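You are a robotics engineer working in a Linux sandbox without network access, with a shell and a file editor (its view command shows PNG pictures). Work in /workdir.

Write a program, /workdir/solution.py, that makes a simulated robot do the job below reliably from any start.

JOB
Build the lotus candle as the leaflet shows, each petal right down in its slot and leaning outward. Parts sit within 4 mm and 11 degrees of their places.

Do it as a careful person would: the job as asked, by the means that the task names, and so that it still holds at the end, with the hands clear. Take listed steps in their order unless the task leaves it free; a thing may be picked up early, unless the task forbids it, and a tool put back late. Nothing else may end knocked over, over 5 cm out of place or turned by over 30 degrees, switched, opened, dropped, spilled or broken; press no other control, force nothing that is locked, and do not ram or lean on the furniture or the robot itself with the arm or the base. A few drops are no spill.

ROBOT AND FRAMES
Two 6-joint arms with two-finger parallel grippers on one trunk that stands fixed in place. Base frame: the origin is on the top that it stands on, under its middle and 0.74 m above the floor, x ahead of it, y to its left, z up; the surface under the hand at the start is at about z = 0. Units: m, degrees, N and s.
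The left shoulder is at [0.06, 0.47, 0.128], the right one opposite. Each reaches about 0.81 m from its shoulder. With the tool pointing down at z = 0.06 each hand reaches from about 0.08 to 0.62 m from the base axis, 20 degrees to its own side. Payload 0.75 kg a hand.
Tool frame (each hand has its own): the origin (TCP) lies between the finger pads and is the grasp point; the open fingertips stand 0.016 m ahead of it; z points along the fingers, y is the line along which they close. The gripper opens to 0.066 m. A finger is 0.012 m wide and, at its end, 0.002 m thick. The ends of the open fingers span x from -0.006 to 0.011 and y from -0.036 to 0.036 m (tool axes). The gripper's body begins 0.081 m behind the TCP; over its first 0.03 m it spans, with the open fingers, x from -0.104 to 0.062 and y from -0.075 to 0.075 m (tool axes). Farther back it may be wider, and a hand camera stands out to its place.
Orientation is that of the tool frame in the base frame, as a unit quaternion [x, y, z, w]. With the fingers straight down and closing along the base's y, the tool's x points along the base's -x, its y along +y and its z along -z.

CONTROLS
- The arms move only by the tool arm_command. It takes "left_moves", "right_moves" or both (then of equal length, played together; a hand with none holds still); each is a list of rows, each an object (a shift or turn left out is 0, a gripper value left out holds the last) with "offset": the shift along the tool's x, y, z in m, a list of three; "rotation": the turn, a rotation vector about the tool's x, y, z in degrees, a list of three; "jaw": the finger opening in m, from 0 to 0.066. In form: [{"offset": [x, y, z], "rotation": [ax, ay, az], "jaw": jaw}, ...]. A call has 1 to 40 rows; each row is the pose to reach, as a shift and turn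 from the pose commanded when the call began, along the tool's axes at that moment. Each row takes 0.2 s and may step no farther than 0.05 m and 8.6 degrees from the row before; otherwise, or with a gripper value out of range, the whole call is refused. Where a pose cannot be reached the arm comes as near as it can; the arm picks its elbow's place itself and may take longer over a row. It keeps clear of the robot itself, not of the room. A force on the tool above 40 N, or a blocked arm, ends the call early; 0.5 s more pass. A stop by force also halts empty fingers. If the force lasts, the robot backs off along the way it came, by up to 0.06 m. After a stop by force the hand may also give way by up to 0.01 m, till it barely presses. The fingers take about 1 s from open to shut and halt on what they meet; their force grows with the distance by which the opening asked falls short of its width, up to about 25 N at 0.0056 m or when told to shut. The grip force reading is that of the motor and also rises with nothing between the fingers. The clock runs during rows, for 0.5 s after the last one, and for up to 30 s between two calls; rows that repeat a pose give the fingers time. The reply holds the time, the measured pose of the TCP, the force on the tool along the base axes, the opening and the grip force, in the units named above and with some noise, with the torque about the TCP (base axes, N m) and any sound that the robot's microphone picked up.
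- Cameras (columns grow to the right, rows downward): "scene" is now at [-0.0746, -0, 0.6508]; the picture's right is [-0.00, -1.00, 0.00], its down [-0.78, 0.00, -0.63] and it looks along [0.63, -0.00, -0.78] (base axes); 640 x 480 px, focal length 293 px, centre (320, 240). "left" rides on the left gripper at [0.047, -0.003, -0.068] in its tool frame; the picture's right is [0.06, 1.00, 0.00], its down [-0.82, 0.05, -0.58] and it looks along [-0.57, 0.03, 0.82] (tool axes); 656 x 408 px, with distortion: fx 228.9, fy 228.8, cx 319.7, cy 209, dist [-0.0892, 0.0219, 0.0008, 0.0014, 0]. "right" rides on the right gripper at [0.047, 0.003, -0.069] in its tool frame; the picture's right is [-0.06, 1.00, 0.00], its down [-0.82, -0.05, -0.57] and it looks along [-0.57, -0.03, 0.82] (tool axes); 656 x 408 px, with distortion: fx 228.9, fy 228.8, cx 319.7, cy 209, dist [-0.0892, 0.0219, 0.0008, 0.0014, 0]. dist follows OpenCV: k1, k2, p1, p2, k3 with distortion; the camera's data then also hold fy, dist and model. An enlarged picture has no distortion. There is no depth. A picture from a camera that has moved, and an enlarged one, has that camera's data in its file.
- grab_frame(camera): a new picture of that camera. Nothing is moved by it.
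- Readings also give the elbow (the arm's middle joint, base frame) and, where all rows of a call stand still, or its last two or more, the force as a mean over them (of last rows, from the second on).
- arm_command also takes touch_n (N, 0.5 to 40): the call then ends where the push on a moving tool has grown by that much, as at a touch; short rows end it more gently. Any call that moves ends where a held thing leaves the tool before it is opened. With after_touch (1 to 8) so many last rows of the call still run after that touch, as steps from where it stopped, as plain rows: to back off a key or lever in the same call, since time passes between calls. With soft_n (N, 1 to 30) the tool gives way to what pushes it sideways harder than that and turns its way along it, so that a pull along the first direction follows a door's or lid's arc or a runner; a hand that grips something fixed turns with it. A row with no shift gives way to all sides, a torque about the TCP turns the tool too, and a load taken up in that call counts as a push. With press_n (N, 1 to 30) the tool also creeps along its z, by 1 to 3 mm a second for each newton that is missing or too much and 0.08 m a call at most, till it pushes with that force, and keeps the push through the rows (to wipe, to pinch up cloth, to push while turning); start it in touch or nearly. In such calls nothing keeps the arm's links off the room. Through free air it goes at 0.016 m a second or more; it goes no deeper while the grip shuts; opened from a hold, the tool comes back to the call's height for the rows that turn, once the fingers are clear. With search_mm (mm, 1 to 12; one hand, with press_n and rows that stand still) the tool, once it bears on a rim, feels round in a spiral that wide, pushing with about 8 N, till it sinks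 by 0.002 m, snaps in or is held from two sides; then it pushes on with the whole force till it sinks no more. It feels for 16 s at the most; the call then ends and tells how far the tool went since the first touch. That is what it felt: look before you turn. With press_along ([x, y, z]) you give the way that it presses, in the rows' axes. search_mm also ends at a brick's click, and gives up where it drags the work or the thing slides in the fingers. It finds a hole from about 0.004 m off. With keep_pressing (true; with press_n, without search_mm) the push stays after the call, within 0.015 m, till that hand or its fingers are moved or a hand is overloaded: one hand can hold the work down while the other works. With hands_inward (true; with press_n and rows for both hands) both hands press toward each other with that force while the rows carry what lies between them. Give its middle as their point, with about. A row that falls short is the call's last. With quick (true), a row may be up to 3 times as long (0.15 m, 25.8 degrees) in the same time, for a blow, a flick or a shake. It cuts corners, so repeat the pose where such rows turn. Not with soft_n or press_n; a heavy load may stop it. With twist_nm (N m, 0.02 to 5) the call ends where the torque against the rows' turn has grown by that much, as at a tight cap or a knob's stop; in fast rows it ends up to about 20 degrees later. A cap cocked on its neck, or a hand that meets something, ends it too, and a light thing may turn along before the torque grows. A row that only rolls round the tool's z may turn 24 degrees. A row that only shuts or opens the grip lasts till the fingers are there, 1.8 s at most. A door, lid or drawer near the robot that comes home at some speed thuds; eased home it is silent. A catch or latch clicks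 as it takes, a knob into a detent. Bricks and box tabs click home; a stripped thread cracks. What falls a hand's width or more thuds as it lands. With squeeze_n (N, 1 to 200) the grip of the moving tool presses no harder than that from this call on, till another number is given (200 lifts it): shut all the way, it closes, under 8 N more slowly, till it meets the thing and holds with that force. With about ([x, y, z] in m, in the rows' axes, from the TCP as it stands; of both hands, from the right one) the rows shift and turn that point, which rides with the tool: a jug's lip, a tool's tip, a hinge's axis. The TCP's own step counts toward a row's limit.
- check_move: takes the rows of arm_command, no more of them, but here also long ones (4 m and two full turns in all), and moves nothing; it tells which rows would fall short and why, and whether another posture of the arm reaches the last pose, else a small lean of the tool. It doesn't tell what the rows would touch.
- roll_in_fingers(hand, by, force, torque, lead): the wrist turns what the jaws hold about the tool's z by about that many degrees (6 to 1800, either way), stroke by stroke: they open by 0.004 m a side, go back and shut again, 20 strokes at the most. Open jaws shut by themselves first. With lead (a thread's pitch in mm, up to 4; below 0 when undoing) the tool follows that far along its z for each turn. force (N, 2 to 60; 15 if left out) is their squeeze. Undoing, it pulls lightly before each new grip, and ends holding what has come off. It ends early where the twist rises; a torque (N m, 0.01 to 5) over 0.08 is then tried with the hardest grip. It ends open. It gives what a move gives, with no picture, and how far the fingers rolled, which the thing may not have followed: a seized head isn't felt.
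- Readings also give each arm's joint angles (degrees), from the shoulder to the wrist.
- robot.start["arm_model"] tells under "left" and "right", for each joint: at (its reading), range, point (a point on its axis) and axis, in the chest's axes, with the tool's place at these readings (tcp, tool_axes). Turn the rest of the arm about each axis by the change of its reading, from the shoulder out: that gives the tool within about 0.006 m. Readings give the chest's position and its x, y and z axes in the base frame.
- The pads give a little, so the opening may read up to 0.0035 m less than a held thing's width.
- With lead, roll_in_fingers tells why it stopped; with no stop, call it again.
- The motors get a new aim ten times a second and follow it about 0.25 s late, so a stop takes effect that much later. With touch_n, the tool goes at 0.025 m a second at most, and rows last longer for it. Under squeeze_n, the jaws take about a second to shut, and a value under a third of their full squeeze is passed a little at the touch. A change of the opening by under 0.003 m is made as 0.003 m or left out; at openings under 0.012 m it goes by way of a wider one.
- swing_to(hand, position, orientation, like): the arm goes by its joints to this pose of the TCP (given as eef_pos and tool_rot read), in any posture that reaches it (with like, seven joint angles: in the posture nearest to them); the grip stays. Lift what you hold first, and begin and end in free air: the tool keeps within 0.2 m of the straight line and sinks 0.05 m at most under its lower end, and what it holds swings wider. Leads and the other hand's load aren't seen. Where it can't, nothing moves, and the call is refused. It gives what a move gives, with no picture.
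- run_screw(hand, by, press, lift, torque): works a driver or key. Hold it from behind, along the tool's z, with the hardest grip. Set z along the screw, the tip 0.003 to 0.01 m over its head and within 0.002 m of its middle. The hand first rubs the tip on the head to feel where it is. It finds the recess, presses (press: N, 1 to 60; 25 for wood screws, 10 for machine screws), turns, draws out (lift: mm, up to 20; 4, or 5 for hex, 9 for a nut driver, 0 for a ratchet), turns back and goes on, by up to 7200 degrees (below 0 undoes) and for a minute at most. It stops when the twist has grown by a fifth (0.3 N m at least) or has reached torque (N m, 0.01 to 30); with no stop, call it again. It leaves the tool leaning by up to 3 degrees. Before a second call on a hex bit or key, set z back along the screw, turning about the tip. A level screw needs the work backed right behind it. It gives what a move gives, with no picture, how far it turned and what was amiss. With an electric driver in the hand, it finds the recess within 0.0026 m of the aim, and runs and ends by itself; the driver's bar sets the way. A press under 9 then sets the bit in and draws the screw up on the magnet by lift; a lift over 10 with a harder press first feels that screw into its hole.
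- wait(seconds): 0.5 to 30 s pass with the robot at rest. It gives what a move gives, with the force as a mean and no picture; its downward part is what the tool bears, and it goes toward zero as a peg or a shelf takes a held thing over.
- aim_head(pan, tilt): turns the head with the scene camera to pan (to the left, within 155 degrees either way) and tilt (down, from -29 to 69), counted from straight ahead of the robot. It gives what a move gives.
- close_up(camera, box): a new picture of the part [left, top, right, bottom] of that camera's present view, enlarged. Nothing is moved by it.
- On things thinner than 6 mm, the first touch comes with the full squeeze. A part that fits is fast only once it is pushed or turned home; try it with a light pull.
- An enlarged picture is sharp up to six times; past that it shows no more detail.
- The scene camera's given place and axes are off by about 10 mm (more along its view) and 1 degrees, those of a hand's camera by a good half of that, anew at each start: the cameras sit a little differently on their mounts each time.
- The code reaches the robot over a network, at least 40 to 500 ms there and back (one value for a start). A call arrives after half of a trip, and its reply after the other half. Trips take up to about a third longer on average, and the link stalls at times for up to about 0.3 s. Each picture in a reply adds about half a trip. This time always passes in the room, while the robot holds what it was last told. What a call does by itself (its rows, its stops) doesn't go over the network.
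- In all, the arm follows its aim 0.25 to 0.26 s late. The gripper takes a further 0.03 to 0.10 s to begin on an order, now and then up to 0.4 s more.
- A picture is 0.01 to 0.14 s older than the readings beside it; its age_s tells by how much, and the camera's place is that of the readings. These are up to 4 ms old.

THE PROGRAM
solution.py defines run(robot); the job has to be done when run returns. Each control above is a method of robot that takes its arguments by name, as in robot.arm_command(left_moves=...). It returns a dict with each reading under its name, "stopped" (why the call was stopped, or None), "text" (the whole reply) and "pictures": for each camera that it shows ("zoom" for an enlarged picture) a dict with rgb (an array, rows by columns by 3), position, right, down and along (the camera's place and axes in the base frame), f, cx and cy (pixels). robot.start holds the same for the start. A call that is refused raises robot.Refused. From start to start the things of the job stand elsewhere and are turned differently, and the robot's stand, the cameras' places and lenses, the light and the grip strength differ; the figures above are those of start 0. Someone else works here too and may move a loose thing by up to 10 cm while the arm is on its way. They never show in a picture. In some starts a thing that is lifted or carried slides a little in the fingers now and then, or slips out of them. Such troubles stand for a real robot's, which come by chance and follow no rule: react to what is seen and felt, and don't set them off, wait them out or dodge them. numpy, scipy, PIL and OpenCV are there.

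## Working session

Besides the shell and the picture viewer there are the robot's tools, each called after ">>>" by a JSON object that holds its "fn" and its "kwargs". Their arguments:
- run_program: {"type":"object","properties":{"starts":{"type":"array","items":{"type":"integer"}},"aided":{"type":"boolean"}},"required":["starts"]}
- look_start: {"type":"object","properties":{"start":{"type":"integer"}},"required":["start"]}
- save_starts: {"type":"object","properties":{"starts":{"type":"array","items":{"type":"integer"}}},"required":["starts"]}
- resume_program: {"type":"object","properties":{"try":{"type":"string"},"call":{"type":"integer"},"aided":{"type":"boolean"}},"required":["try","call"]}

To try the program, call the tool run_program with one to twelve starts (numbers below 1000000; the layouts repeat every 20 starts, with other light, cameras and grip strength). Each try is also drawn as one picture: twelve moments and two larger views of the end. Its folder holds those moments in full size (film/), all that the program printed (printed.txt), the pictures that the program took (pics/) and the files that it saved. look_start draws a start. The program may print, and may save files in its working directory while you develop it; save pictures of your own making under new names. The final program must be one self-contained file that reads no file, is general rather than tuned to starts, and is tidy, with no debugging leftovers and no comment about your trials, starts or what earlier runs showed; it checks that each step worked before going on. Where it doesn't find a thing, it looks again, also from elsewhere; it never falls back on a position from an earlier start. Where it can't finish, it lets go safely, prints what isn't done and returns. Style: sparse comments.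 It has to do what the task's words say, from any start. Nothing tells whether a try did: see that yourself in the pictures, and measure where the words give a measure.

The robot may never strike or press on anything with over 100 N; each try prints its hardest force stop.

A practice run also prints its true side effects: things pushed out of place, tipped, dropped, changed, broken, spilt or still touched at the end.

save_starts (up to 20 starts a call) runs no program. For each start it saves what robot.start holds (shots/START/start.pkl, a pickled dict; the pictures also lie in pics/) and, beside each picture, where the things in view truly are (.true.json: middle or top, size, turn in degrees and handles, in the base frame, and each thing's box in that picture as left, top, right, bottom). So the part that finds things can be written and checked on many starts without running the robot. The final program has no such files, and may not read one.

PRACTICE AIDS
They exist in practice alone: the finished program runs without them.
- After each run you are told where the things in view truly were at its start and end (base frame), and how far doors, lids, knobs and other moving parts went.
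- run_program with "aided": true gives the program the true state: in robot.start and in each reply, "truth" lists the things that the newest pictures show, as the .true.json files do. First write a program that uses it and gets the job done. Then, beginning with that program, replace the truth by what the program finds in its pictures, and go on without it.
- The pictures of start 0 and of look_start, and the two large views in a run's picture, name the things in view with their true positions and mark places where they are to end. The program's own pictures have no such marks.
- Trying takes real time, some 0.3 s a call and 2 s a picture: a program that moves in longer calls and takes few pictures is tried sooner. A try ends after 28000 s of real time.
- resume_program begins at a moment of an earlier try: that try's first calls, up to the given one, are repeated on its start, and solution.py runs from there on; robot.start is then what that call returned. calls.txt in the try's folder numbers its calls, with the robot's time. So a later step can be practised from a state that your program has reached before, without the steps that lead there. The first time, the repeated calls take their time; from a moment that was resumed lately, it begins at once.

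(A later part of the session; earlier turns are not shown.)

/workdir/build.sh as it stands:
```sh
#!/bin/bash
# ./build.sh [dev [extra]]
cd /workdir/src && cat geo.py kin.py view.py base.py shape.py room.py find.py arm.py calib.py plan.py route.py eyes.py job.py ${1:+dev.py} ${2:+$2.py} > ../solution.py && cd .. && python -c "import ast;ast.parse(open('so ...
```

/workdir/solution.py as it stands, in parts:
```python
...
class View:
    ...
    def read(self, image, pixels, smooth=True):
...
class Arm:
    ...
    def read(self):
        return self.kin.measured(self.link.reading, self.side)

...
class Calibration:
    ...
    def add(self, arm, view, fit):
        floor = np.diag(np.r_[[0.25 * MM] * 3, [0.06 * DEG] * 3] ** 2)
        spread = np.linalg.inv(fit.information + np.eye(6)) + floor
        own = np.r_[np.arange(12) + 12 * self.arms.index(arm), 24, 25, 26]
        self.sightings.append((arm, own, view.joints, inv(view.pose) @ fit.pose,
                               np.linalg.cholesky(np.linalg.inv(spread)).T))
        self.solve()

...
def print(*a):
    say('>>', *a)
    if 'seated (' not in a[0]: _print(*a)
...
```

```bash
cd /workdir && cat src/job.py
```

```text
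# ---------------------------------------------------------------- the job

STEPS = [[("blue", i) for i in (0, 2, 4, 6)], [("blue", i) for i in (1, 3, 5, 7)],
         [("pink", i) for i in (1, 3, 5)], [("pink", i) for i in (0, 2, 4)],
         [("white", i) for i in range(4)], [("wax", 0)]]
CLOSE = [4, 3, 2, 1, 0.6, 0.4]


class Job:
    def __init__(self, robot):
        self.link = Link(robot)
        self.arms = [Arm(self.link, side) for side in ("left", "right")]
        self.room = Room([arm.kin.shoulder * [1, 1, 0] for arm in self.arms])
        self.eyes = Eyes(self.link, self.room)
        self.held = None
        self.busy = None
        self.surveyed = None
        self.followed = False
        self.stalls = 0

    # ---- moving about

    def router(self, arm, share=1.0):
        held = self.held if self.held and self.held.arm is arm else None
        points = [HAND_POINTS, finger_points(arm.opening), finger_points(arm.opening if held else JAW_OPEN - 0.012)]
        if held:
            points.append(apply(inv(held.grip.pose), held.part.shape.cloud))
        margin = 32 * MM if self.room.clutter else 15 * MM
        return Router(arm, self.room.heights(held and held.part), np.vstack(points), share * margin)

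    def travel(self, arm, goal, jaw=None, descend=True):
        """Crosses over to above the goal and, unless told not to, goes down to it."""
        if self.busy not in (None, arm):
            self.park()
        self.busy = arm
        way = next(filter(None, (self.router(arm, share).way(goal) for share in (1.0, 0.6, 0.2))), None)
        if way is None:
            raise Trouble(f"no free way for the {arm.side} arm")
        arm.follow((way[:1], 0.7), *[([q], 1.0) for q in way[1:]], *[([goal], 0.6)] * descend, jaw=jaw)

    def park(self):
        if self.busy:
            self.travel(self.busy, PARK)
            self.busy.swing(PARK)
            self.busy = None

    def plan(self, method, *arguments):
        """The plan with full margins, or the lenient one where that is much better."""
        strict = method(Planner(self.room, self.arms), *arguments)
        if strict and strict.cost < AIMLESS:
            return strict
        lenient = method(Planner(self.room, self.arms, lenient=True), *arguments)
        return lenient if lenient and (strict is None or lenient.cost + 3 < strict.cost) else strict

    def reach(self, arm, tool):
        q = arm.solve(tool, 0.3 * DEG)
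        if q is None:
            raise Trouble(f"out of the {arm.side} arm's reach")
        return q

    # ---- getting ready

    def calibrate(self):
        """Learns how the arms and cameras truly sit; tells whether the base stayed put meanwhile."""
        room, eyes = self.room, self.eyes
        scene, seen = eyes.sight_base()
        eyes.anchor(scene, seen, levelled(seen))
        room.leaflet = find_leaflet(scene, room.base)
        calibration, before = Calibration(self.arms, room.base), room.base
        for arm in self.arms:
            options = self.router(arm, 1.1).viewpoints(room.base[:3, 3] + [0, 0, 0.04], (0.165, 0.2, 0.24), 55 * DEG)
            postures = most_different([q for q, _ in options], 14)
            for q in sorted(postures[:8], key=lambda q: q[5]) + postures[8:]:
                if calibration.count(arm) < 8 and self.router(arm, 0.6).way(q):
                    self.travel(arm, q)
                    self.sight_for(calibration, arm)
            self.park()
        scene, seen = eyes.sight_base()
        seen = max((seen @ rz(angle) for angle in (0, math.pi)), key=lambda T: T[:2, 0] @ before[:2, 0])
        stayed = norm(seen[:2, 3] - before[:2, 3]) < 2.5 * MM and abs(wrap(heading(seen) - heading(before))) < DEG
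        if not stayed or min(map(calibration.count, self.arms)) < 5 or np.median(calibration.misfits()) > 4:
            return False
        eyes.anchor(scene, seen, calibration.base)
        room.leaflet = find_leaflet(scene, room.base)
        return True

    def sight_for(self, calibration, arm):
        known, model = calibration.count(arm), self.eyes.model
        view = self.eyes.hand(arm, calibration.base[:3, 3] + [0, 0, 0.03], 0.125 if known < 3 else 0.1)
        if not known:
            view.cast = rough_cast(view.rgb)
        fit = fit_base(model, view, calibration.base, *(((-8, -4, 0, 4, 8), 35) if known < 3 else ((-2, 0, 2), 12)))
        if fit.score > 0.5:
            arm.cast = (arm.cast * known + model.colour_cast(view, fit.pose)) / (known + 1)
            calibration.add(arm, view, fit)

    # ---- looking at loose parts

    def outlooks(self, point, distances, without):
        """An arm that can look at the point, and its postures with their lines of sight and how hidden the point is."""
        fixtures = self.room.fixtures()
        others = np.vstack([point] + [apply(part.pose, part.shape.cloud) for part in self.room.parts if part is not without])

        def hidden(ray):
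            along = (point - others) @ ray
            return np.sum((along > 5 * MM) & (np.linalg.norm(np.cross(point - others, ray), axis=1) < 15 * MM)) / 100

        for arm in sorted(self.arms, key=lambda arm: norm(point - arm.kin.shoulder) - 0.15 * (arm is self.busy)):
            for far in distances:
                free = [(q, ray, hidden(ray)) for q, ray in self.router(arm).viewpoints(point, [far], 48 * DEG)
                        if fixtures.clearance(point - np.outer(np.linspace(0.02, far, 40), ray)) > 0]
                if len(free) > 3:
                    return arm, free
        return None, []

    def examine(self, part):
        """Finds from two sides how a loose part lies."""
        room, point = self.room, part.middle
        arm, options = self.outlooks(point, (0.15, 0.19, 0.24, 0.3), part)
        missed = self.eyes.missed(part)
        options = options[missed % 3::3] if missed and len(options) > 8 else options
        views, rays = [], []
        for _ in range(2 if options else 0):
            def awkward(option):
                apart = min([math.acos(min(1.0, option[1] @ ray)) for ray in rays], default=0.0)
                wanted = abs(apart - 45 * DEG) if rays else abs(math.acos(-option[1][2]) - (15 + 10 * missed) * DEG)
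                return wanted + 0.12 * np.abs(option[0] - arm.q).max() + 0.7 * option[2]

            q, ray, _ = min(options, key=awkward)
            self.travel(arm, q, jaw=JAW_OPEN)
            views.append(self.eyes.hand(arm, point, 0.09 if part.shape.kind == "wax" else 0.06))
            rays.append(ray)
        room.parts.remove(part)
        found = views and self.eyes.identify(views, part.shape, point)
        if not found:
            self.eyes.phantoms.append(part)
            raise Trouble(f"no {NAMES[part.shape.kind]} where one was seen")
        found.failures = part.failures
        self.eyes.adopt(found)

    def search(self, shape):
        """Looks with the hands for a part that the head camera does not see: in the flower, then all over the table."""
        room, centre = self.room, self.room.base[:3, 3] + [0, 0, 0.04]
        edges = [] if room.leaflet is None else list(apply(room.leaflet, [[0.06, 0.25, 0.02], [0.06, -0.25, 0.02]]))
        grid = [np.array([x, y, 0.03]) for x in (0.12, 0.3, 0.48) for y in (-0.5, -0.3, -0.1, 0.1, 0.3, 0.5)]
        sights = [(centre + 0.08 * way, 0.09, -way) for way in circle(6)]
        sights += [(point, 0.15, np.zeros(3)) for point in edges + sorted(grid, key=lambda p: (p[1] < 0, norm(p - centre)))]
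        for point, radius, slant in [(centre, 0.12, np.zeros(3))] + sights:
            arm, options = self.outlooks(point, (0.22, 0.28), None)
            if options:
                q = min(options, key=lambda option: option[1] @ ([0, 0, 1] - slant) + 0.03 * np.abs(option[0] - arm.q).max())[0]
                self.travel(arm, q, jaw=JAW_OPEN)
                for part, score in Finder(self.eyes.hand(arm, point, radius), shape, room, room.parts).parts():
                    if score > 0.45 and self.eyes.believes(part, score):
                        room.parts.append(part)
                        return True
        return False

    # ---- picking up

    def fetch(self, hop):
        arm, part, grip, room = hop.arm, hop.part, hop.grip, self.room
        part.pose = hop.source
        tool = part.pose @ grip.pose
        postures = [self.reach(arm, T) for T in (tool @ shift(z=-STANDOFF), tool)]
        if min(leeway(arm, q, grip.opening) for q in postures) < DOUBT:
            self.travel(arm, postures[0], jaw=grip.opening, descend=False)
            if arm.would_fall_short(postures):
                room.vain.append((tool, 8 * DEG))
                return
        part.failures += 1
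        self.travel(arm, postures[0], jaw=grip.opening)
        fit = self.last_look(arm, part)
        if fit.score < (0.3 if grip.pinches else max(0.75 - 0.05 * part.failures, 0.5)):
            part.racked = part.examined = False
            print(f"The {NAMES[part.shape.kind]} is not as expected; looking again.")
            return
        slip = apply(fit.pose, part.shape.middle) - part.middle
        if norm(slip[:2]) > (6 if part.sunk else 3.5) * MM or gap(part.pose, fit.pose)[1] > 8 * DEG:
            part.pose, part.examined = room.settled(part, fit.pose), True
            return
        room.vain.append((tool, 14 * DEG))
        try:
            self.grasp(hop, fit.pose, fit.pose @ grip.pose)
        except Trouble:
            part.racked = part.examined = False
            raise
        if part.slot:
            room.vain.pop()
        if part.sunk:
            self.draw_out()
        else:
            aside = room.out_from_under(apply(fit.pose, part.shape.cloud))
            if aside.any():
                arm.glide(moved(arm.pose, aside + [0, 0, 3 * MM]), 0.15)
            arm.glide(moved(arm.pose, [0, 0, 22 * MM]), 0.2)
            self.see_held()

    def draw_out(self):
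        """Draws the gripped petal upright out of its slot, since a canted tab would take the rack along."""
        arm, part, start = self.held.arm, self.held.part, self.held.arm.pose
        tab = self.held.source @ shift(z=6 * MM)
        upright = shift(*tab[:3, 3]) @ rz(heading(tab)) @ inv(tab) @ start
        loosened = arm.line(moved(upright, [0, 0, MM]))
        part.racked, part.slot = False, None
        arm.follow((loosened, 0.15), (arm.line(moved(upright, [0, 0, 23 * MM]), loosened[-1]), 0.2))
        if foot_hidden(part.shape, self.see_held(), part.pose):
            arm.glide(start, 0.15)
            part.pose = self.held.source
            self.let_go()
            raise Trouble(f"the {NAMES[part.shape.kind]} sticks in its rack")

    def last_look(self, arm, part):
        prior = Prior(part.pose, [5, 5, 2], [1.5, 1.5, 6], shift(*part.middle))
        return self.eyes.fit_part(self.eyes.hand(arm, part.middle, 0.042), part, prior, [6, 5] + CLOSE, part.sunk)

    def grasp(self, hop, source, tool):
        arm, part = hop.arm, hop.part
        near = arm.line(tool @ shift(z=-22 * MM))
        arm.follow((near, 0.4), (arm.line(tool, near[-1]), 0.2))
        arm.settle(tool, (1.5 if part.sunk else 0.8) * MM)
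        if hop.grip.spare() < 2.5 * MM:
            arm.glide(moved(tool, [0, 0, -1.5 * MM]), 0.1, learn=False)
        if gap(arm.pose, tool)[0] < 5 * MM:
            self.held = Hop(hop.cost, arm, part, source, hop.grip.at(inv(source) @ arm.pose), hop.goal)
            arm.set_jaw(0.0, squeeze_n=200)
            if self.held.grips and -7 * MM < arm.opening - hop.grip.width < 3 * MM:
                return
            self.held = None
            arm.set_jaw(hop.grip.opening)
        arm.glide(arm.pose @ shift(z=-STANDOFF), 0.3)
        raise Trouble(f"the grip missed the {NAMES[part.shape.kind]}")

    def see_held(self, wide=True, sunk=False):
        """Finds how the part lies in the fingers, and returns the view."""
        arm, part, grip = self.held.arm, self.held.part, self.held.grip
        if not self.held.grips:
            raise Trouble(f"the {NAMES[part.shape.kind]} has left the fingers")
        part.pose = arm.pose @ inv(grip.pose)
        view = self.eyes.hand(arm, apply(part.pose, part.shape.middle * 0.45), 0.046, holding=grip.width > 20 * MM)
        pivot = arm.pose @ shift(*apply(inv(grip.pose), grip.contacts.mean(0)))
        best = None
        for angle in (0, 18, -18, 36, -36, 60, -60, 90, -90):
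            guess = pivot @ ry(angle * DEG) @ inv(pivot) @ part.pose
            wide = wide or best is not None
            prior = Prior(guess, 3, [6, 14 if wide else 5, 6], pivot)
            fit = self.eyes.fit_part(view, part, prior, [6] * wide + CLOSE, sunk)
            best = fit if best is None or fit.score * fit.area ** 2 > 1.1 * best.score * best.area ** 2 else best
            if best.score > 0.58 or grip.pinches:
                break
        if best.score > 0.4:
            part.pose = best.pose
            self.held.grip = grip.at(inv(best.pose) @ arm.pose)
        return view

    def push(self, part, arm, tool, offset):
        """Pushes a part that no grip fits into the open."""
        self.room.vain.append((tool, 14 * DEG))
        postures = [self.reach(arm, T) for T in (tool @ shift(z=-STANDOFF), tool)]
        self.travel(arm, postures[0], jaw=FORK, descend=False)
        while arm.would_fall_short(postures + [self.reach(arm, moved(tool, offset))]):
            offset = 0.7 * offset
            if norm(offset) < 0.02:
                return
        self.travel(arm, postures[0])
        fit = self.last_look(arm, part)
        if fit.score > 0.55:
            tool = moved(tool, apply(fit.pose, part.shape.middle) - part.middle)
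        part.examined, self.surveyed = False, None
        arm.glide(tool, 0.2)
        arm.settle(tool, MM)
        arm.glide(moved(tool, offset), 0.12, learn=False)
        arm.glide(moved(tool, offset - 6 * MM * unit(offset)), 0.2)
        arm.glide(moved(arm.pose, [0, 0, STANDOFF]), 0.3)

    def make_room(self, part):
        """Frees a part that no grip fits, by pushing it or taking a neighbour away; tells whether it could."""
        planner = Planner(self.room, self.arms, lenient=True)
        push = planner.push(part)
        part.failures += 1
        if push and part.failures % 4:
            self.push(part, *push)
            return True
        options = []
        for other in (other for other in self.room.parts if other is not part):
            far = np.linalg.norm(apply(other.pose, other.shape.cloud) - part.middle - [0, 0, 0.02], axis=1).min()
            slots = [other.slot] if other.slot else self.room.free_slots(other.shape.kind)[:1]
            hop = planner.detour(other, slots) if far < (0.04 if other.slot else 0.09) else None
            options += [(far + 0.002 * hop.cost + 0.05 * bool(other.slot), hop)] if hop else []
        if options:
            hop = min(options, key=lambda option: option[0])[1]
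            self.room.wedged += [part.middle] * bool(hop.part.slot)
            self.fetch(hop)
            part.examined = False
        return bool(options or push)

    # ---- putting down

    def deliver(self, slots):
        arm, part, grip = self.held.arm, self.held.part, self.held.grip
        planner = Planner(self.room, self.arms, lenient=True)
        slots = [slot for slot in slots if slot[0] == part.shape.kind and not self.room.strays(part)]
        wanted = [self.held.goal] if self.held.goal in slots else slots
        options = [(*planner.seating(arm, grip, slot, part), slot) for slot in slots]
        cost, turned, slot = min(options, key=lambda option: option[0] + DETOUR * (option[2] not in wanted),
                                 default=(NEVER, None, None))
        if cost < NEVER and (slot in wanted or self.held.goal is None) and self.held.tries < 2:
            return self.seat(slot, turned)
        laying = self.plan(Planner.laying, arm, part, grip, wanted or self.room.free_slots(part.shape.kind)[:1])
        if laying:
            return self.lay(laying.pose, laying.rested)
        if cost < NEVER:
            return self.seat(slot, turned)
        self.set_down()

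    def seat(self, slot, turned):
        arm, part, room = self.held.arm, self.held.part, self.room
        depth = part.shape.depth

        def tool_at(height, base, nudge=0.0):
            return room.seat(slot, base) @ shift(0, nudge, depth + height) @ turned @ self.held.grip.pose

        self.travel(arm, self.reach(arm, tool_at(HOVER, room.base)), descend=False)
        planned = self.held.grip
        self.see_held()
        if gap(planned.pose, self.held.grip.pose)[1] > 6 * DEG or gap(planned.pose, self.held.grip.pose)[0] > 5 * MM:
            return
        followed, self.followed = self.followed, False
        if not self.eyes.base_in_place(arm) and not followed:
            return self.follow_base()
        self.held.tries += 1
        hover = self.reach(arm, tool_at(HOVER, room.base))
        arm.follow(([hover], 0.5), (arm.line(tool_at(5 * MM, room.base), hover), 0.25))
        for nudge in (0, 0, 0.9 * MM, -0.9 * MM):
            base = self.line_up(partial(tool_at, nudge=nudge))
            if self.push_home(partial(tool_at, base=base, nudge=nudge), room.seat(slot, base)):
                break
            arm.glide(moved(arm.pose, [0, 0, max(room.seat(slot, base)[2, 3] + depth + 6 * MM - part.pose[2, 3], MM)]), 0.15)
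        else:
            arm.glide(moved(arm.pose, [0, 0, HOVER - 6 * MM]), 0.2)
            self.held.goal = None
            raise Trouble(f"the {NAMES[slot[0]]} does not go into its slot")
        self.let_go()
        part.examined = True
        prior = Prior(part.pose, 2, 4)
        fit = self.eyes.fit_part(self.eyes.hand(arm, part.middle, 0.042), part, prior, CLOSE[1:], sunk=True)
        part.pose = room.base @ inv(base) @ fit.pose
        if fit.score > 0.4 and room.sits(part.pose, room.seat(slot), 2 * MM):
            part.slot, part.failures, self.stalls, room.vain = slot, 0, 0, []
            print(f"The {NAMES[slot[0]]} is seated ({len(room.seated)} of {sum(NEEDED.values())}).")
        else:
            part.examined = False

    def line_up(self, tool_at):
        """Brings the part's foot right over the slot; returns the base as the hand sees it."""
        arm, part, base = self.held.arm, self.held.part, self.room.base
        for _ in range(4):
            fit = self.eyes.fit_slots(self.see_held(wide=False))
            if fit.count > 15 and fit.score < 0.25:
                raise Trouble("the slot is not in sight")
            if fit.count > 15 and fit.score > 0.4:
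                base = fit.pose
            goal = tool_at(3 * MM, base)
            miss = apply(goal @ inv(self.held.grip.pose), np.zeros(3)) - part.pose[:3, 3]
            if norm(miss[:2]) < 0.55 * MM and gap(goal, arm.pose)[1] < 2 * DEG:
                break
            arm.glide(goal, 0.2)
            arm.settle(goal, 0.5 * MM, (1, 1, 0.2))
            if norm(miss[:2]) < 2 * MM and norm((arm.pose - goal)[:2, 3]) < 0.5 * MM:
                break
        return base

    def push_home(self, tool_at, seat):
        """Lowers the part into its slot, straightening it if it binds on the way; tells whether it is home."""
        arm, part = self.held.arm, self.held.part
        for beyond in (1.5 * MM, 2.5 * MM, 3.5 * MM):
            arm.glide(tool_at(-part.shape.depth - beyond), 0.08, learn=False)
            self.see_held(wide=False, sunk=True)
            if self.room.sits(part.pose, seat, 1.5 * MM):
                return True
            if part.pose[2, 3] - seat[2, 3] > part.shape.depth - 5 * MM:
                break
        return False

    def follow_base(self):
        print("The base is not where it was; looking for it.")
        arm = self.held.arm
        aside = shift(0.27, 0.8 * arm.kin.shoulder[1], 0.17) @ DOWN
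        self.travel(arm, self.reach(arm, aside))
        self.eyes.track_base(self.eyes.scene())
        self.followed = True

    def let_go(self):
        arm, opening = self.held.arm, self.held.grip.opening
        self.held = None
        arm.set_jaw(opening)
        back = arm.pose @ shift(z=-STANDOFF)
        arm.glide(back if arm.allows(arm.kin.inverse(back, arm.q), 0.0) else arm.pose @ shift(z=-STANDOFF / 2), 0.3)

    def lay(self, pose, rested):
        arm, part, planned = self.held.arm, self.held.part, self.held.grip
        self.travel(arm, self.reach(arm, moved(pose, [0, 0, STANDOFF]) @ planned.pose))
        self.see_held()
        if gap(planned.pose, self.held.grip.pose)[1] > 6 * DEG:
            return
        tool = pose @ planned.pose
        lowest = apply(tool @ inv(self.held.grip.pose), part.shape.corners)[..., 2].min()
        arm.glide(moved(tool, [0, 0, max(0.0, 0.3 * MM - lowest)]), 0.2)
        self.let_go()
        part.pose, part.examined = rested, gap(rested, pose)[1] < 20 * DEG

    def set_down(self):
        """Lowers whatever is held onto a free spot, as it hangs."""
        arm, part, grip = self.held.arm, self.held.part, self.held.grip
        planner = Planner(self.room, self.arms, lenient=True)
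        points = np.vstack([apply(inv(grip.pose), part.shape.cloud), finger_points(grip.opening)])
        for spot, yaw in itertools.product(planner.free_spots(part), range(0, 360, 30)):
            tool = shift(*spot) @ rz(yaw * DEG) @ DOWN
            tool = moved(tool, [0, 0, MM - apply(tool, points)[:, 2].min()])
            if planner.strain(arm, tool, grip, STANDOFF, part) < NEVER:
                self.travel(arm, self.reach(arm, moved(tool, [0, 0, STANDOFF])))
                arm.glide(tool, 0.2)
                self.let_go()
                part.pose, part.examined = moved(part.shape.resting(ry(part.shape.flat[0])), spot), False
                return
        raise Trouble("no free spot on the table")

    # ---- the whole

    def open_slots(self):
        """The free slots of the present step, and those of later steps with the same kind of part."""
        steps = [free for step in STEPS for free in [[slot for slot in step if slot not in self.room.seated]] if free]
        slots = steps[0] if steps else []
        return slots, [slot for step in steps[1:] for slot in step if slot[0] == slots[0][0]]

    def advance(self):
        """Takes the next step; tells whether anything is left to try."""
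        slots, later = self.open_slots()
        kind = slots[0][0] if slots else "done"
        if self.held:
            self.deliver(slots)
            return True
        if self.surveyed != kind:
            self.park()
            self.eyes.survey()
            self.surveyed = kind
            return True
        if not slots:
            return False
        parts = self.room.strays()[:1] or [part for part in self.room.parts if part.shape.kind == kind and not part.slot]
        unsure = [part for part in parts if not (part.racked or part.examined)]
        if unsure:
            self.examine(min(unsure, key=lambda part: norm(part.middle - (self.busy or self.arms[0]).pose[:3, 3])))
            return True
        hop = self.plan(Planner.next_hop, parts, slots, later)
        if hop:
            self.fetch(hop)
            return True
        self.stalls += 1
        if self.stalls > 14:
            return False
        return any(self.make_room(part) for part in parts) or self.search(SHAPES[kind])

    def recover(self):
        """Backs off upward after a stop and makes sure of what the hand holds."""
        arm = self.busy
        if arm:
            router = self.router(arm)
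            height = min(apply(arm.pose, router.points)[:, 2].min() + 0.04, CRUISE)
            arm.follow(([router.lifted(arm.q, height)], 0.3), learn=False)
            arm.swing(arm.q)
        if self.held and not self.held.grips:
            self.room.parts.remove(self.held.part)
            self.held = None

    def build(self):
        for arm in self.arms:
            arm.swing(PARK)
        if not any(self.calibrate() for _ in range(3)):
            raise Trouble("the arms could not be calibrated")
        troubles, shaken = 0, False
        for _ in range(300):
            try:
                if shaken:
                    self.recover()
                    shaken = False
                if not self.advance():
                    return
            except (Trouble, self.link.robot.Refused) as trouble:
                print(f"Trouble: {trouble}")
                troubles, shaken, self.surveyed = troubles + 1, True, None
                if troubles > 25:
                    raise

    def finish(self):
        if self.held:
            self.set_down()
        self.park()


def run(robot):
    job = Job(robot)
    for stage in (job.build, job.finish):
        try:
            stage()
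        except (Trouble, robot.Refused) as trouble:
            print(f"Giving up: {trouble}")
    missing = [f"{NAMES[kind]} {index + 1}" for step in STEPS for kind, index in step if (kind, index) not in job.room.seated]
    print("Not seated: " + ", ".join(missing) if missing else "The lotus candle is built.")
```

```bash
cd /workdir && ./build.sh && awk 'length>120 {print FILENAME": "FNR": "length}' src/{geo,kin,view,base,shape,room,find,arm,calib,plan,route,eyes,job}.py; python -m pyflakes solution.py 2>&1 | head; python - <<'E'
import ast,re,collections
s=open('solution.py').read()
t=ast.parse(s)
names=collections.Counter(re.findall(r'[A-Za-z_]\w*',s))
defs=set()
for n in ast.walk(t):
    if isinstance(n,(ast.FunctionDef,ast.ClassDef)): defs.add(n.name)
    if isinstance(n,ast.Name) and isinstance(n.ctx,ast.Store): defs.add(n.id)
    if isinstance(n,ast.Attribute) and isinstance(n.ctx,ast.Store): defs.add(n.attr)
    if isinstance(n,ast.alias): defs.add(n.name)
print([d for d in defs if names[d]<2])
# attributes stored but never loaded
st={n.attr for n in ast.walk(t) if isinstance(n,ast.Attribute) and isinstance(n.ctx,ast.Store)}
ld={n.attr for n in ast.walk(t) if isinstance(n,ast.Attribute) and isinstance(n.ctx,ast.Load)}
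print('attrs never loaded',st-ld)
for f in ast.walk(t):
    if isinstance(f,ast.FunctionDef):
        stv={n.id for n in ast.walk(f) if isinstance(n,ast.Name) and isinstance(n.ctx,ast.Store)}|{a.arg for a in f.args.args}
        ldv={n.id for n in ast.walk(f) if isinstance(n,ast.Name) and isinstance(n.ctx,ast.Load)}
        u=stv-ldv-{'_','self'}
        if u: print(f.name,u)
E
grep -n '#' solution.py
```

```text
2659 solution.py
src/shape.py: 144: 122
src/room.py: 137: 122
src/room.py: 177: 121
src/find.py: 38: 121
src/find.py: 132: 121
src/find.py: 185: 124
src/arm.py: 55: 123
src/plan.py: 53: 127
src/plan.py: 63: 122
src/plan.py: 64: 123
src/plan.py: 180: 121
src/plan.py: 200: 121
src/plan.py: 258: 121
src/plan.py: 262: 121
src/plan.py: 272: 125
src/plan.py: 302: 123
src/plan.py: 323: 123
src/eyes.py: 103: 124
src/job.py: 104: 125
src/job.py: 149: 124
src/job.py: 153: 128
src/job.py: 340: 125
src/job.py: 452: 121
src/job.py: 510: 126
python3.13: No module named pyflakes
['numpy', 'run']
attrs never loaded {'jaw'}
patches {'count'}
clear {'turned'}
17:# ---------------------------------------------------------------- geometry
108:# ---------------------------------------------------------------- kinematics
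176:# ---------------------------------------------------------------- pictures
178:# Hues are log(red / green), log(blue / green) after white balance, with their spreads.
316:# ---------------------------------------------------------------- fitting models to edges
412:# ---------------------------------------------------------------- the lotus base
528:# ---------------------------------------------------------------- shapes
530:# Sections from the foot of the tab to the tip, in mm. Rows: outward, up, half width, half thickness, belly.
758:# ---------------------------------------------------------------- the hand and what it must clear
840:        self.vain = []  # tool poses not to be tried again, each with the turn that counts as the same
949:# ---------------------------------------------------------------- finding things in pictures
1163:# ---------------------------------------------------------------- moving an arm
1363:# ---------------------------------------------------------------- calibration
1417:# ---------------------------------------------------------------- planning
1805:# ---------------------------------------------------------------- ways through the air
1896:# ---------------------------------------------------------------- taking and reading pictures
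2151:# ---------------------------------------------------------------- the job
2171:    # ---- moving about
2211:    # ---- getting ready
2247:    # ---- looking at loose parts
2309:    # ---- picking up
2447:    # ---- putting down
2578:    # ---- the whole
```

```bash
cd /workdir && cat src/dev.py ed.py sum.py; ls runs | tail -20; ls runs/035_start200; ls runs/035_start200/pics | wc -l
```

```text
# ---- development only
import pickle, time, traceback, warnings
warnings.simplefilter("ignore")
LOG = []
def _sh(T):
    return '[%.1f %.1f %.1f|%.1f %.1f %.1f]' % (*(T[:3, 3] * 1e3), *(Rotation.from_matrix(T[:3, :3]).as_euler('ZYX') / DEG))
def _shv(T):
    v = to_vector(T); return '[%.1f %.1f %.1f|%.1f %.1f %.1f]' % (*(v[:3] * 1e3), *(v[3:] / DEG))
OUT = []
JOB = []
def say(*a):
    j = JOB[0]
    OUT.append('%6.1f #%d ' % (j.link.reading['time_s'], CALLS[0]) + ' '.join(str(x) for x in a))
CALLS = [0]
_print = print
def print(*a):
    say('>>', *a)
    if 'seated (' not in a[0]: _print(*a)
def wrap_method(cls, name, after=None, before=None):
    old = getattr(cls, name)
    def new(self, *a, **k):
        if before: before(self, *a, **k)
        t = time.process_time()
        r = old(self, *a, **k)
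        if after: after(self, r, time.process_time() - t, *a, **k)
        return r
    setattr(cls, name, new)
def _call(self, r, t, name, **k):
    CALLS[0] += 1
    snd = [l for l in r.get('text', '').split('\n') if any(w in l.lower() for w in ('sound', 'heard', 'short', 'reach', 'thud'))]
    if r.get('stopped') or snd: say('CALL', name, r.get('stopped'), snd)
wrap_method(Link, 'call', _call)
_vinit = View.__init__
def _view(self, picture, *a, **k):
    _vinit(self, picture, *a, **k)
    self.n = len(LOG)
    p = dict(picture); p['rgb'] = cv2.imencode('.jpg', picture['rgb'][..., ::-1], [1, 96])[1]
    LOG.append(dict(p=p, view=self.pose, cast=self.cast, call=CALLS[0], room=_room(JOB[0].room), fits=[]))
View.__init__ = _view
def _room(r):
    return dict(base=r.base, leaflet=r.leaflet, racks=list(r.racks), parts=[(p.shape.kind, p.pose, p.racked, p.slot, p.examined) for p in r.parts])
def _hand(self, v, t, arm, *a, **k):
    LOG[v.n].update(covered=cv2.imencode('.png', v.covered)[1], side=arm.side, tool=arm.pose, opening=arm.opening)
wrap_method(Eyes, 'hand', _hand)
def _fp(self, f, t, v, part, prior, *a, **k):
    LOG[v.n]['fits'].append((part.shape.kind, f.pose)); C = shift(*part.shape.middle)
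    say('  v%d part %.2f n%d' % (v.n, f.score, f.count), _shv(inv(part.pose @ C) @ f.pose @ C))
wrap_method(Eyes, 'fit_part', _fp)
def _fs(self, f, t, v, *a, **k):
    LOG[v.n]['fits'].append(('base', f.pose)); say('  v%d base %.2f n%d' % (v.n, f.score, f.count), _shv(inv(self.room.base) @ f.pose))
wrap_method(Eyes, 'fit_slots', _fs); wrap_method(Eyes, 'fit_flower', _fs)
def _add(self, r, t, arm, v, f): say('  v%d cal %s %.2f' % (v.n, arm.side, f.score), np.round(arm.offset / DEG, 1), 'misfit %.1f' % np.median(self.misfits()))
wrap_method(Calibration, 'add', _add)
wrap_method(Job, 'calibrate', lambda s, r, t: say('calibrated', r, _sh(s.room.base)))
wrap_method(Eyes, 'survey', lambda s, r, t: say('survey %.0fs v%d' % (t, len(LOG) - 1), len(s.room.racks), ' '.join('%s%s(%d,%d)' % (p.shape.kind[:2], 'R' if p.racked else 'L', *(p.middle[:2] * 1e3)) for p in s.room.parts if not p.slot), 'seated', len(s.room.seated)))
def _id(s, r, t, views, *a):
    if r: [LOG[v.n]['fits'].append((r.shape.kind, r.pose)) for v in views]
    say('identify %.0fs' % t, [v.n for v in views], r and (_sh(r.pose), r.racked))
wrap_method(Eyes, 'identify', _id)
wrap_method(Finder, 'part_at', lambda s, r, t, a, views, e: len(views) > 1 and say('   part_at %.2f' % r[1]))
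wrap_method(Planner, 'next_hop', lambda s, h, t, *a: say('plan %.0fs' % t, h and 'w%d %s %s %s->%s p%d k%.1f c%.1f open%d' % (h.grip.width * 1e3, h.arm.side, 'R' if h.part.racked else 'L', _sh(h.source), h.slot or ('table', h.goal), h.grip.pitch / DEG, h.grip.cost, h.cost, (h.grip.opening - h.grip.width) * 1e3 + .5)))
def _sj(s, r, t, o, **k): say('  jaw %.1f -> %.1f' % (o * 1e3, s.opening * 1e3))
wrap_method(Arm, 'set_jaw', _sj)
def _gl(s, r, t, goal, *a, **k):
    e = (s.pose - goal)[:3, 3] * 1e3
    if norm(e) > 1: say('  glide miss', np.round(e, 1))
wrap_method(Arm, 'glide', lambda s, r, t, goal, *a, **k: norm((s.pose - goal)[:3, 3]) > .002 and _gl(s, r, t, goal))
MOVES = []
def _f0(s, *legs, **k): MOVES.append(dict(side=s.side, start=s.q, goal=legs[-1][0][-1], pace=legs[-1][1], legs=[l[0] for l in legs], learned=s.learned.copy(), learn=k.get('learn', True), call=CALLS[0]))
wrap_method(Arm, 'follow', lambda s, r, t, *a, **k: MOVES[-1].update(end=s.q, offset=s.offset), _f0)
_sits = Room.sits
def sits(pose, seat, h):
    r = _sits(pose, seat, h)
    if norm((pose - seat)[:3, 3]) < .02: say('  sits', r, _shv(inv(seat) @ pose))
    return r
Room.sits = staticmethod(sits)
for n in ('seat', 'lay', 'set_down', 'recover', 'search', 'follow_base', 'examine', 'push', 'make_room'):
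    wrap_method(Job, n, before=lambda s, *a, n=n, **k: say(n, a[0] if n == 'seat' else _sh(a[0]) if n == 'lay' else ''))
_jinit = Job.__init__
def _job(self, robot):
    _jinit(self, robot); JOB.append(self)
Job.__init__ = _job
_run = run
def run(robot):
    try:
        _run(robot)
    except Exception:
        _print(traceback.format_exc()[-1500:])
    finally:
        j = JOB[0]; _print('time %.0f calls %d seated %d' % (j.link.reading['time_s'], CALLS[0], len(j.room.seated)))
        open('dev.txt', 'w').write('\n'.join(OUT) + '\n')
        pickle.dump(dict(log=LOG, moves=MOVES, room=_room(j.room), arms={a.side: (a.offset, a.mount, a.cast) for a in j.arms}), open('log.pkl', 'wb'))
def sub(f,a,b,n=1):
    f='/workdir/src/'+f+'.py';s=open(f).read();assert s.count(a)>=1,(f,a);assert n==0 or s.count(a)==n,(f,a,s.count(a));open(f,'w').write(s.replace(a,b))
def between(f,a,b,new):
    f='/workdir/src/'+f+'.py';s=open(f).read();assert s.count(a)==1,(f,a,s.count(a));i=s.index(a);j=s.index(b,i+1) if b else len(s);open(f,'w').write(s[:i]+new+s[j:])
# sum.py RUN : one line per try
import sys,glob,re
for f in sorted(glob.glob(f'/workdir/runs/{sys.argv[1]}_*/dev.txt')):
    T=open(f).read();L=T.split('\n')
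    ev=[l.split('>> ')[1][:60] for l in L if '>> ' in l and 'is seated' not in l]
    c={k:len(re.findall(p,T)) for k,p in dict(lay=r' lay ',push=' push ',search=' search ',exam=' examine ',F='sits False',low=r'part 0\.[0-4]').items()}
    print(f.split('/')[3][4:],L[-2].split()[0],{k:v for k,v in c.items() if v},[e for e in dict.fromkeys(ev) if 'is built' not in e])
033_start82
033_start96
034_start81
034_start83
034_start84
034_start85
034_start86
034_start87
034_start88
034_start89
034_start90
034_start91
035_start200
035_start92
035_start93
035_start94
035_start95
035_start97
035_start98
035_start99
calls.txt
dev.txt
film
film.png
log.pkl
pics
printed.txt
solution.py
512
```

```bash
cd /workdir && cp -r src src_035 && grep -n '\.jaw\b' src/*.py; for f in shape room find arm plan eyes job; do awk -v f=$f 'length>120 {print f": "FNR": "$0}' src/$f.py; done; sed -n 15,30p src/route.py; cat src/x1.py
```

```text
src/arm.py:29:        self.jaw = JAW_OPEN
src/arm.py:100:                rows[0]["jaw"] = self.jaw = float(min(jaw, JAW_OPEN))
shape: 144:         sites = [(widest, wide[8], 6 * MM), (shift(z=5 * MM), wide[1], 9 * MM), (widest @ ry(-5 * DEG), wide[8], 12 * MM)]
room: 137:         return apply(inv(self.leaflet), points) @ unit(np.cross([0, 1, 0], LEAFLET.corners[1, 0] - LEAFLET.corners[0, 0]))
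room: 177:             plan = np.array([[share * back - 10 * MM - 2 * grow, half + 2 * grow, 0], [back + 0.02, half + 2 * grow, 0]])
find: 38:     return max((align(model, [view], pose, Prior(pose, 20, 6), reaches) for pose, _ in tries[:3]), key=lambda f: f.score)
find: 132:         seats = [self.room.seat(slot) for slot in self.room.free_slots(shape.kind)] if self.room.over_base(point) else []
find: 185:         over_floor, over_all = (np.percentile(points[:, 2] - h.at(points), 3) * (not sunk) for h in (self.floor, self.tops))
arm: 55:         return q is not None and self.kin.margin(q - self.offset) > margin and q[4] > 12 * DEG and q[2] > 20 * DEG + margin
plan: 53:         for axis, angles in [([0, 0, 1], (10, 20)), ([1, 0, 0], (11, 22)), (lying[2, :3], (8, 16, 23)), (lying[0, :3], (16,))]:
plan: 63:         for pitch, skew, flip in itertools.product(pitches, skews_of(shape) if rank < 2 else [np.zeros(3)], (0, math.pi)):
plan: 64:             pose = site @ to_pose(np.r_[0, 0, 0, skew]) @ ry(pitch * DEG) @ DOWN @ rz(flip) @ shift(-PAD_MIDDLE, 0, -depth)
plan: 180:         cramped = 8 * max(0.0, 1 - room / DOUBT) ** 1.5 + 0.5 * max(0.0, 1 - arm.kin.margin(q - arm.offset) / (15 * DEG))
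plan: 200:                     cost = grip.cost * (1 if part.sunk else 1.5) + max(0.0, 1 - spare / (4 * MM), 3 - spare / (0.6 * MM))
plan: 258:                          for rack in self.room.racks for angle in range(0, 360, 90) for y in np.linspace(-0.08, 0.08, 9)]
plan: 262:                 places = [shift(*spot) @ rz(yaw * DEG) for spot in self.free_spots(without) for yaw in range(0, 360, 30)]
plan: 272:                 grip for grip in GRIPS[kind] if grip.cost in (0, 1) and any(way[2] < stage for way in releases(kind, grip))])
plan: 302:         options = [(hop.cost + min([way[0] for way in releases(part.shape.kind, hop.grip, self.slant)] + [4 * STAGE]), hop)
plan: 323:                 if np.sum(points[:, 2] + 2 * MM < heights.at(points + way * far)) > snagged + 3 or not on_table(end, 0.06):
eyes: 103:         picture = self.zoom_on(arm.side, whole, bent * whole["f"] + [whole["cx"], whole["cy"]], radius / depth * whole["f"])
job: 104:         others = np.vstack([point] + [apply(part.pose, part.shape.cloud) for part in self.room.parts if part is not without])
job: 149:         sights += [(point, 0.15, np.zeros(3)) for point in edges + sorted(grid, key=lambda p: (p[1] < 0, norm(p - centre)))]
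job: 153:                 q = min(options, key=lambda option: option[1] @ ([0, 0, 1] - slant) + 0.03 * np.abs(option[0] - arm.q).max())[0]
job: 340:             arm.glide(moved(arm.pose, [0, 0, max(room.seat(slot, base)[2, 3] + depth + 6 * MM - part.pose[2, 3], MM)]), 0.15)
job: 452:         parts = self.room.strays()[:1] or [part for part in self.room.parts if part.shape.kind == kind and not part.slot]
job: 510:     missing = [f"{NAMES[kind]} {index + 1}" for step in STEPS for kind, index in step if (kind, index) not in job.room.seated]
        self.tight, self.roomy = heights, heights.grown(margin)

    def clearance(self, heights, q):
        return heights.clearance(np.vstack([apply(self.arm.kin.forward(q), self.points), arm_points(self.arm, q)]))

    def clear(self, heights, a, b, least=0.0):
        far, turned = gap(self.arm.kin.forward(a), self.arm.kin.forward(b))
        postures = np.linspace(a, b, int(max(far / (6 * MM), np.abs(b - a).max() / (3 * DEG))) + 2)
        return all(self.clearance(heights, q) > least for start in range(8) for q in postures[start::8])

    def lifted(self, q, height, pull=0.0, swerve=0.0):
        """The posture with the hand's lowest point that high, drawn toward the shoulder or off that line."""
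        kin = self.arm.kin
        T = kin.forward(q)
        inward = unit((kin.shoulder - kin.frames(q)[4][:3, 3]) * [1, 1, 0])
        offset = apply(rz(swerve), inward * pull) + [0, 0, max(height - apply(T, self.points)[:, 2].min(), 0.0)]


# ---- experiment: let parts fall on the way
_follow = Arm.follow
X = {}
def xfollow(self, *legs, **k):
    j = JOB[0]
    if not X:
        rng = X['rng'] = np.random.default_rng(int(abs(sum(j.link.robot.start['left_eef_pos'])) * 1e6) + int(j.link.robot.start['pictures']['scene']['rgb'].sum()))
        X['at'] = {int(n) for n in (rng.integers(0, 8), rng.integers(8, 11), rng.integers(11, 14), rng.integers(14, 18))}
    n = len(j.room.seated)
    if j.held and j.held.arm is self and j.seating_now and n in X['at']:
        X['at'].remove(n); j.seating_now = False
        pts = []
        for path, pace in legs: pts += timed(self.kin, [pts[-1] if pts else self.q] + list(path), pace)
        rows = min(max(int(len(pts) * X['rng'].uniform(.15, 1.1)), 1), len(pts))
        _follow(self, (pts[:rows], min(l[1] for l in legs)))
        P = self.pose @ inv(j.held.grip.pose)
        _print('DROP', j.held.part.shape.kind, n, np.round(P[:3, 3] * 1e3), 'from base %.0f' % (norm((P - j.room.base)[:2, 3]) * 1e3))
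        say('DROP'); self.set_jaw(j.held.grip.opening); self.set_jaw(0.0)
        self.lose_command('dropped')
    return _follow(self, *legs, **k)
Arm.follow = xfollow
Job.seating_now = None
_seat = Job.seat
def xseat(self, *a):
    self.seating_now = True
    try: return _seat(self, *a)
    finally: self.seating_now = None
Job.seat = xseat
```

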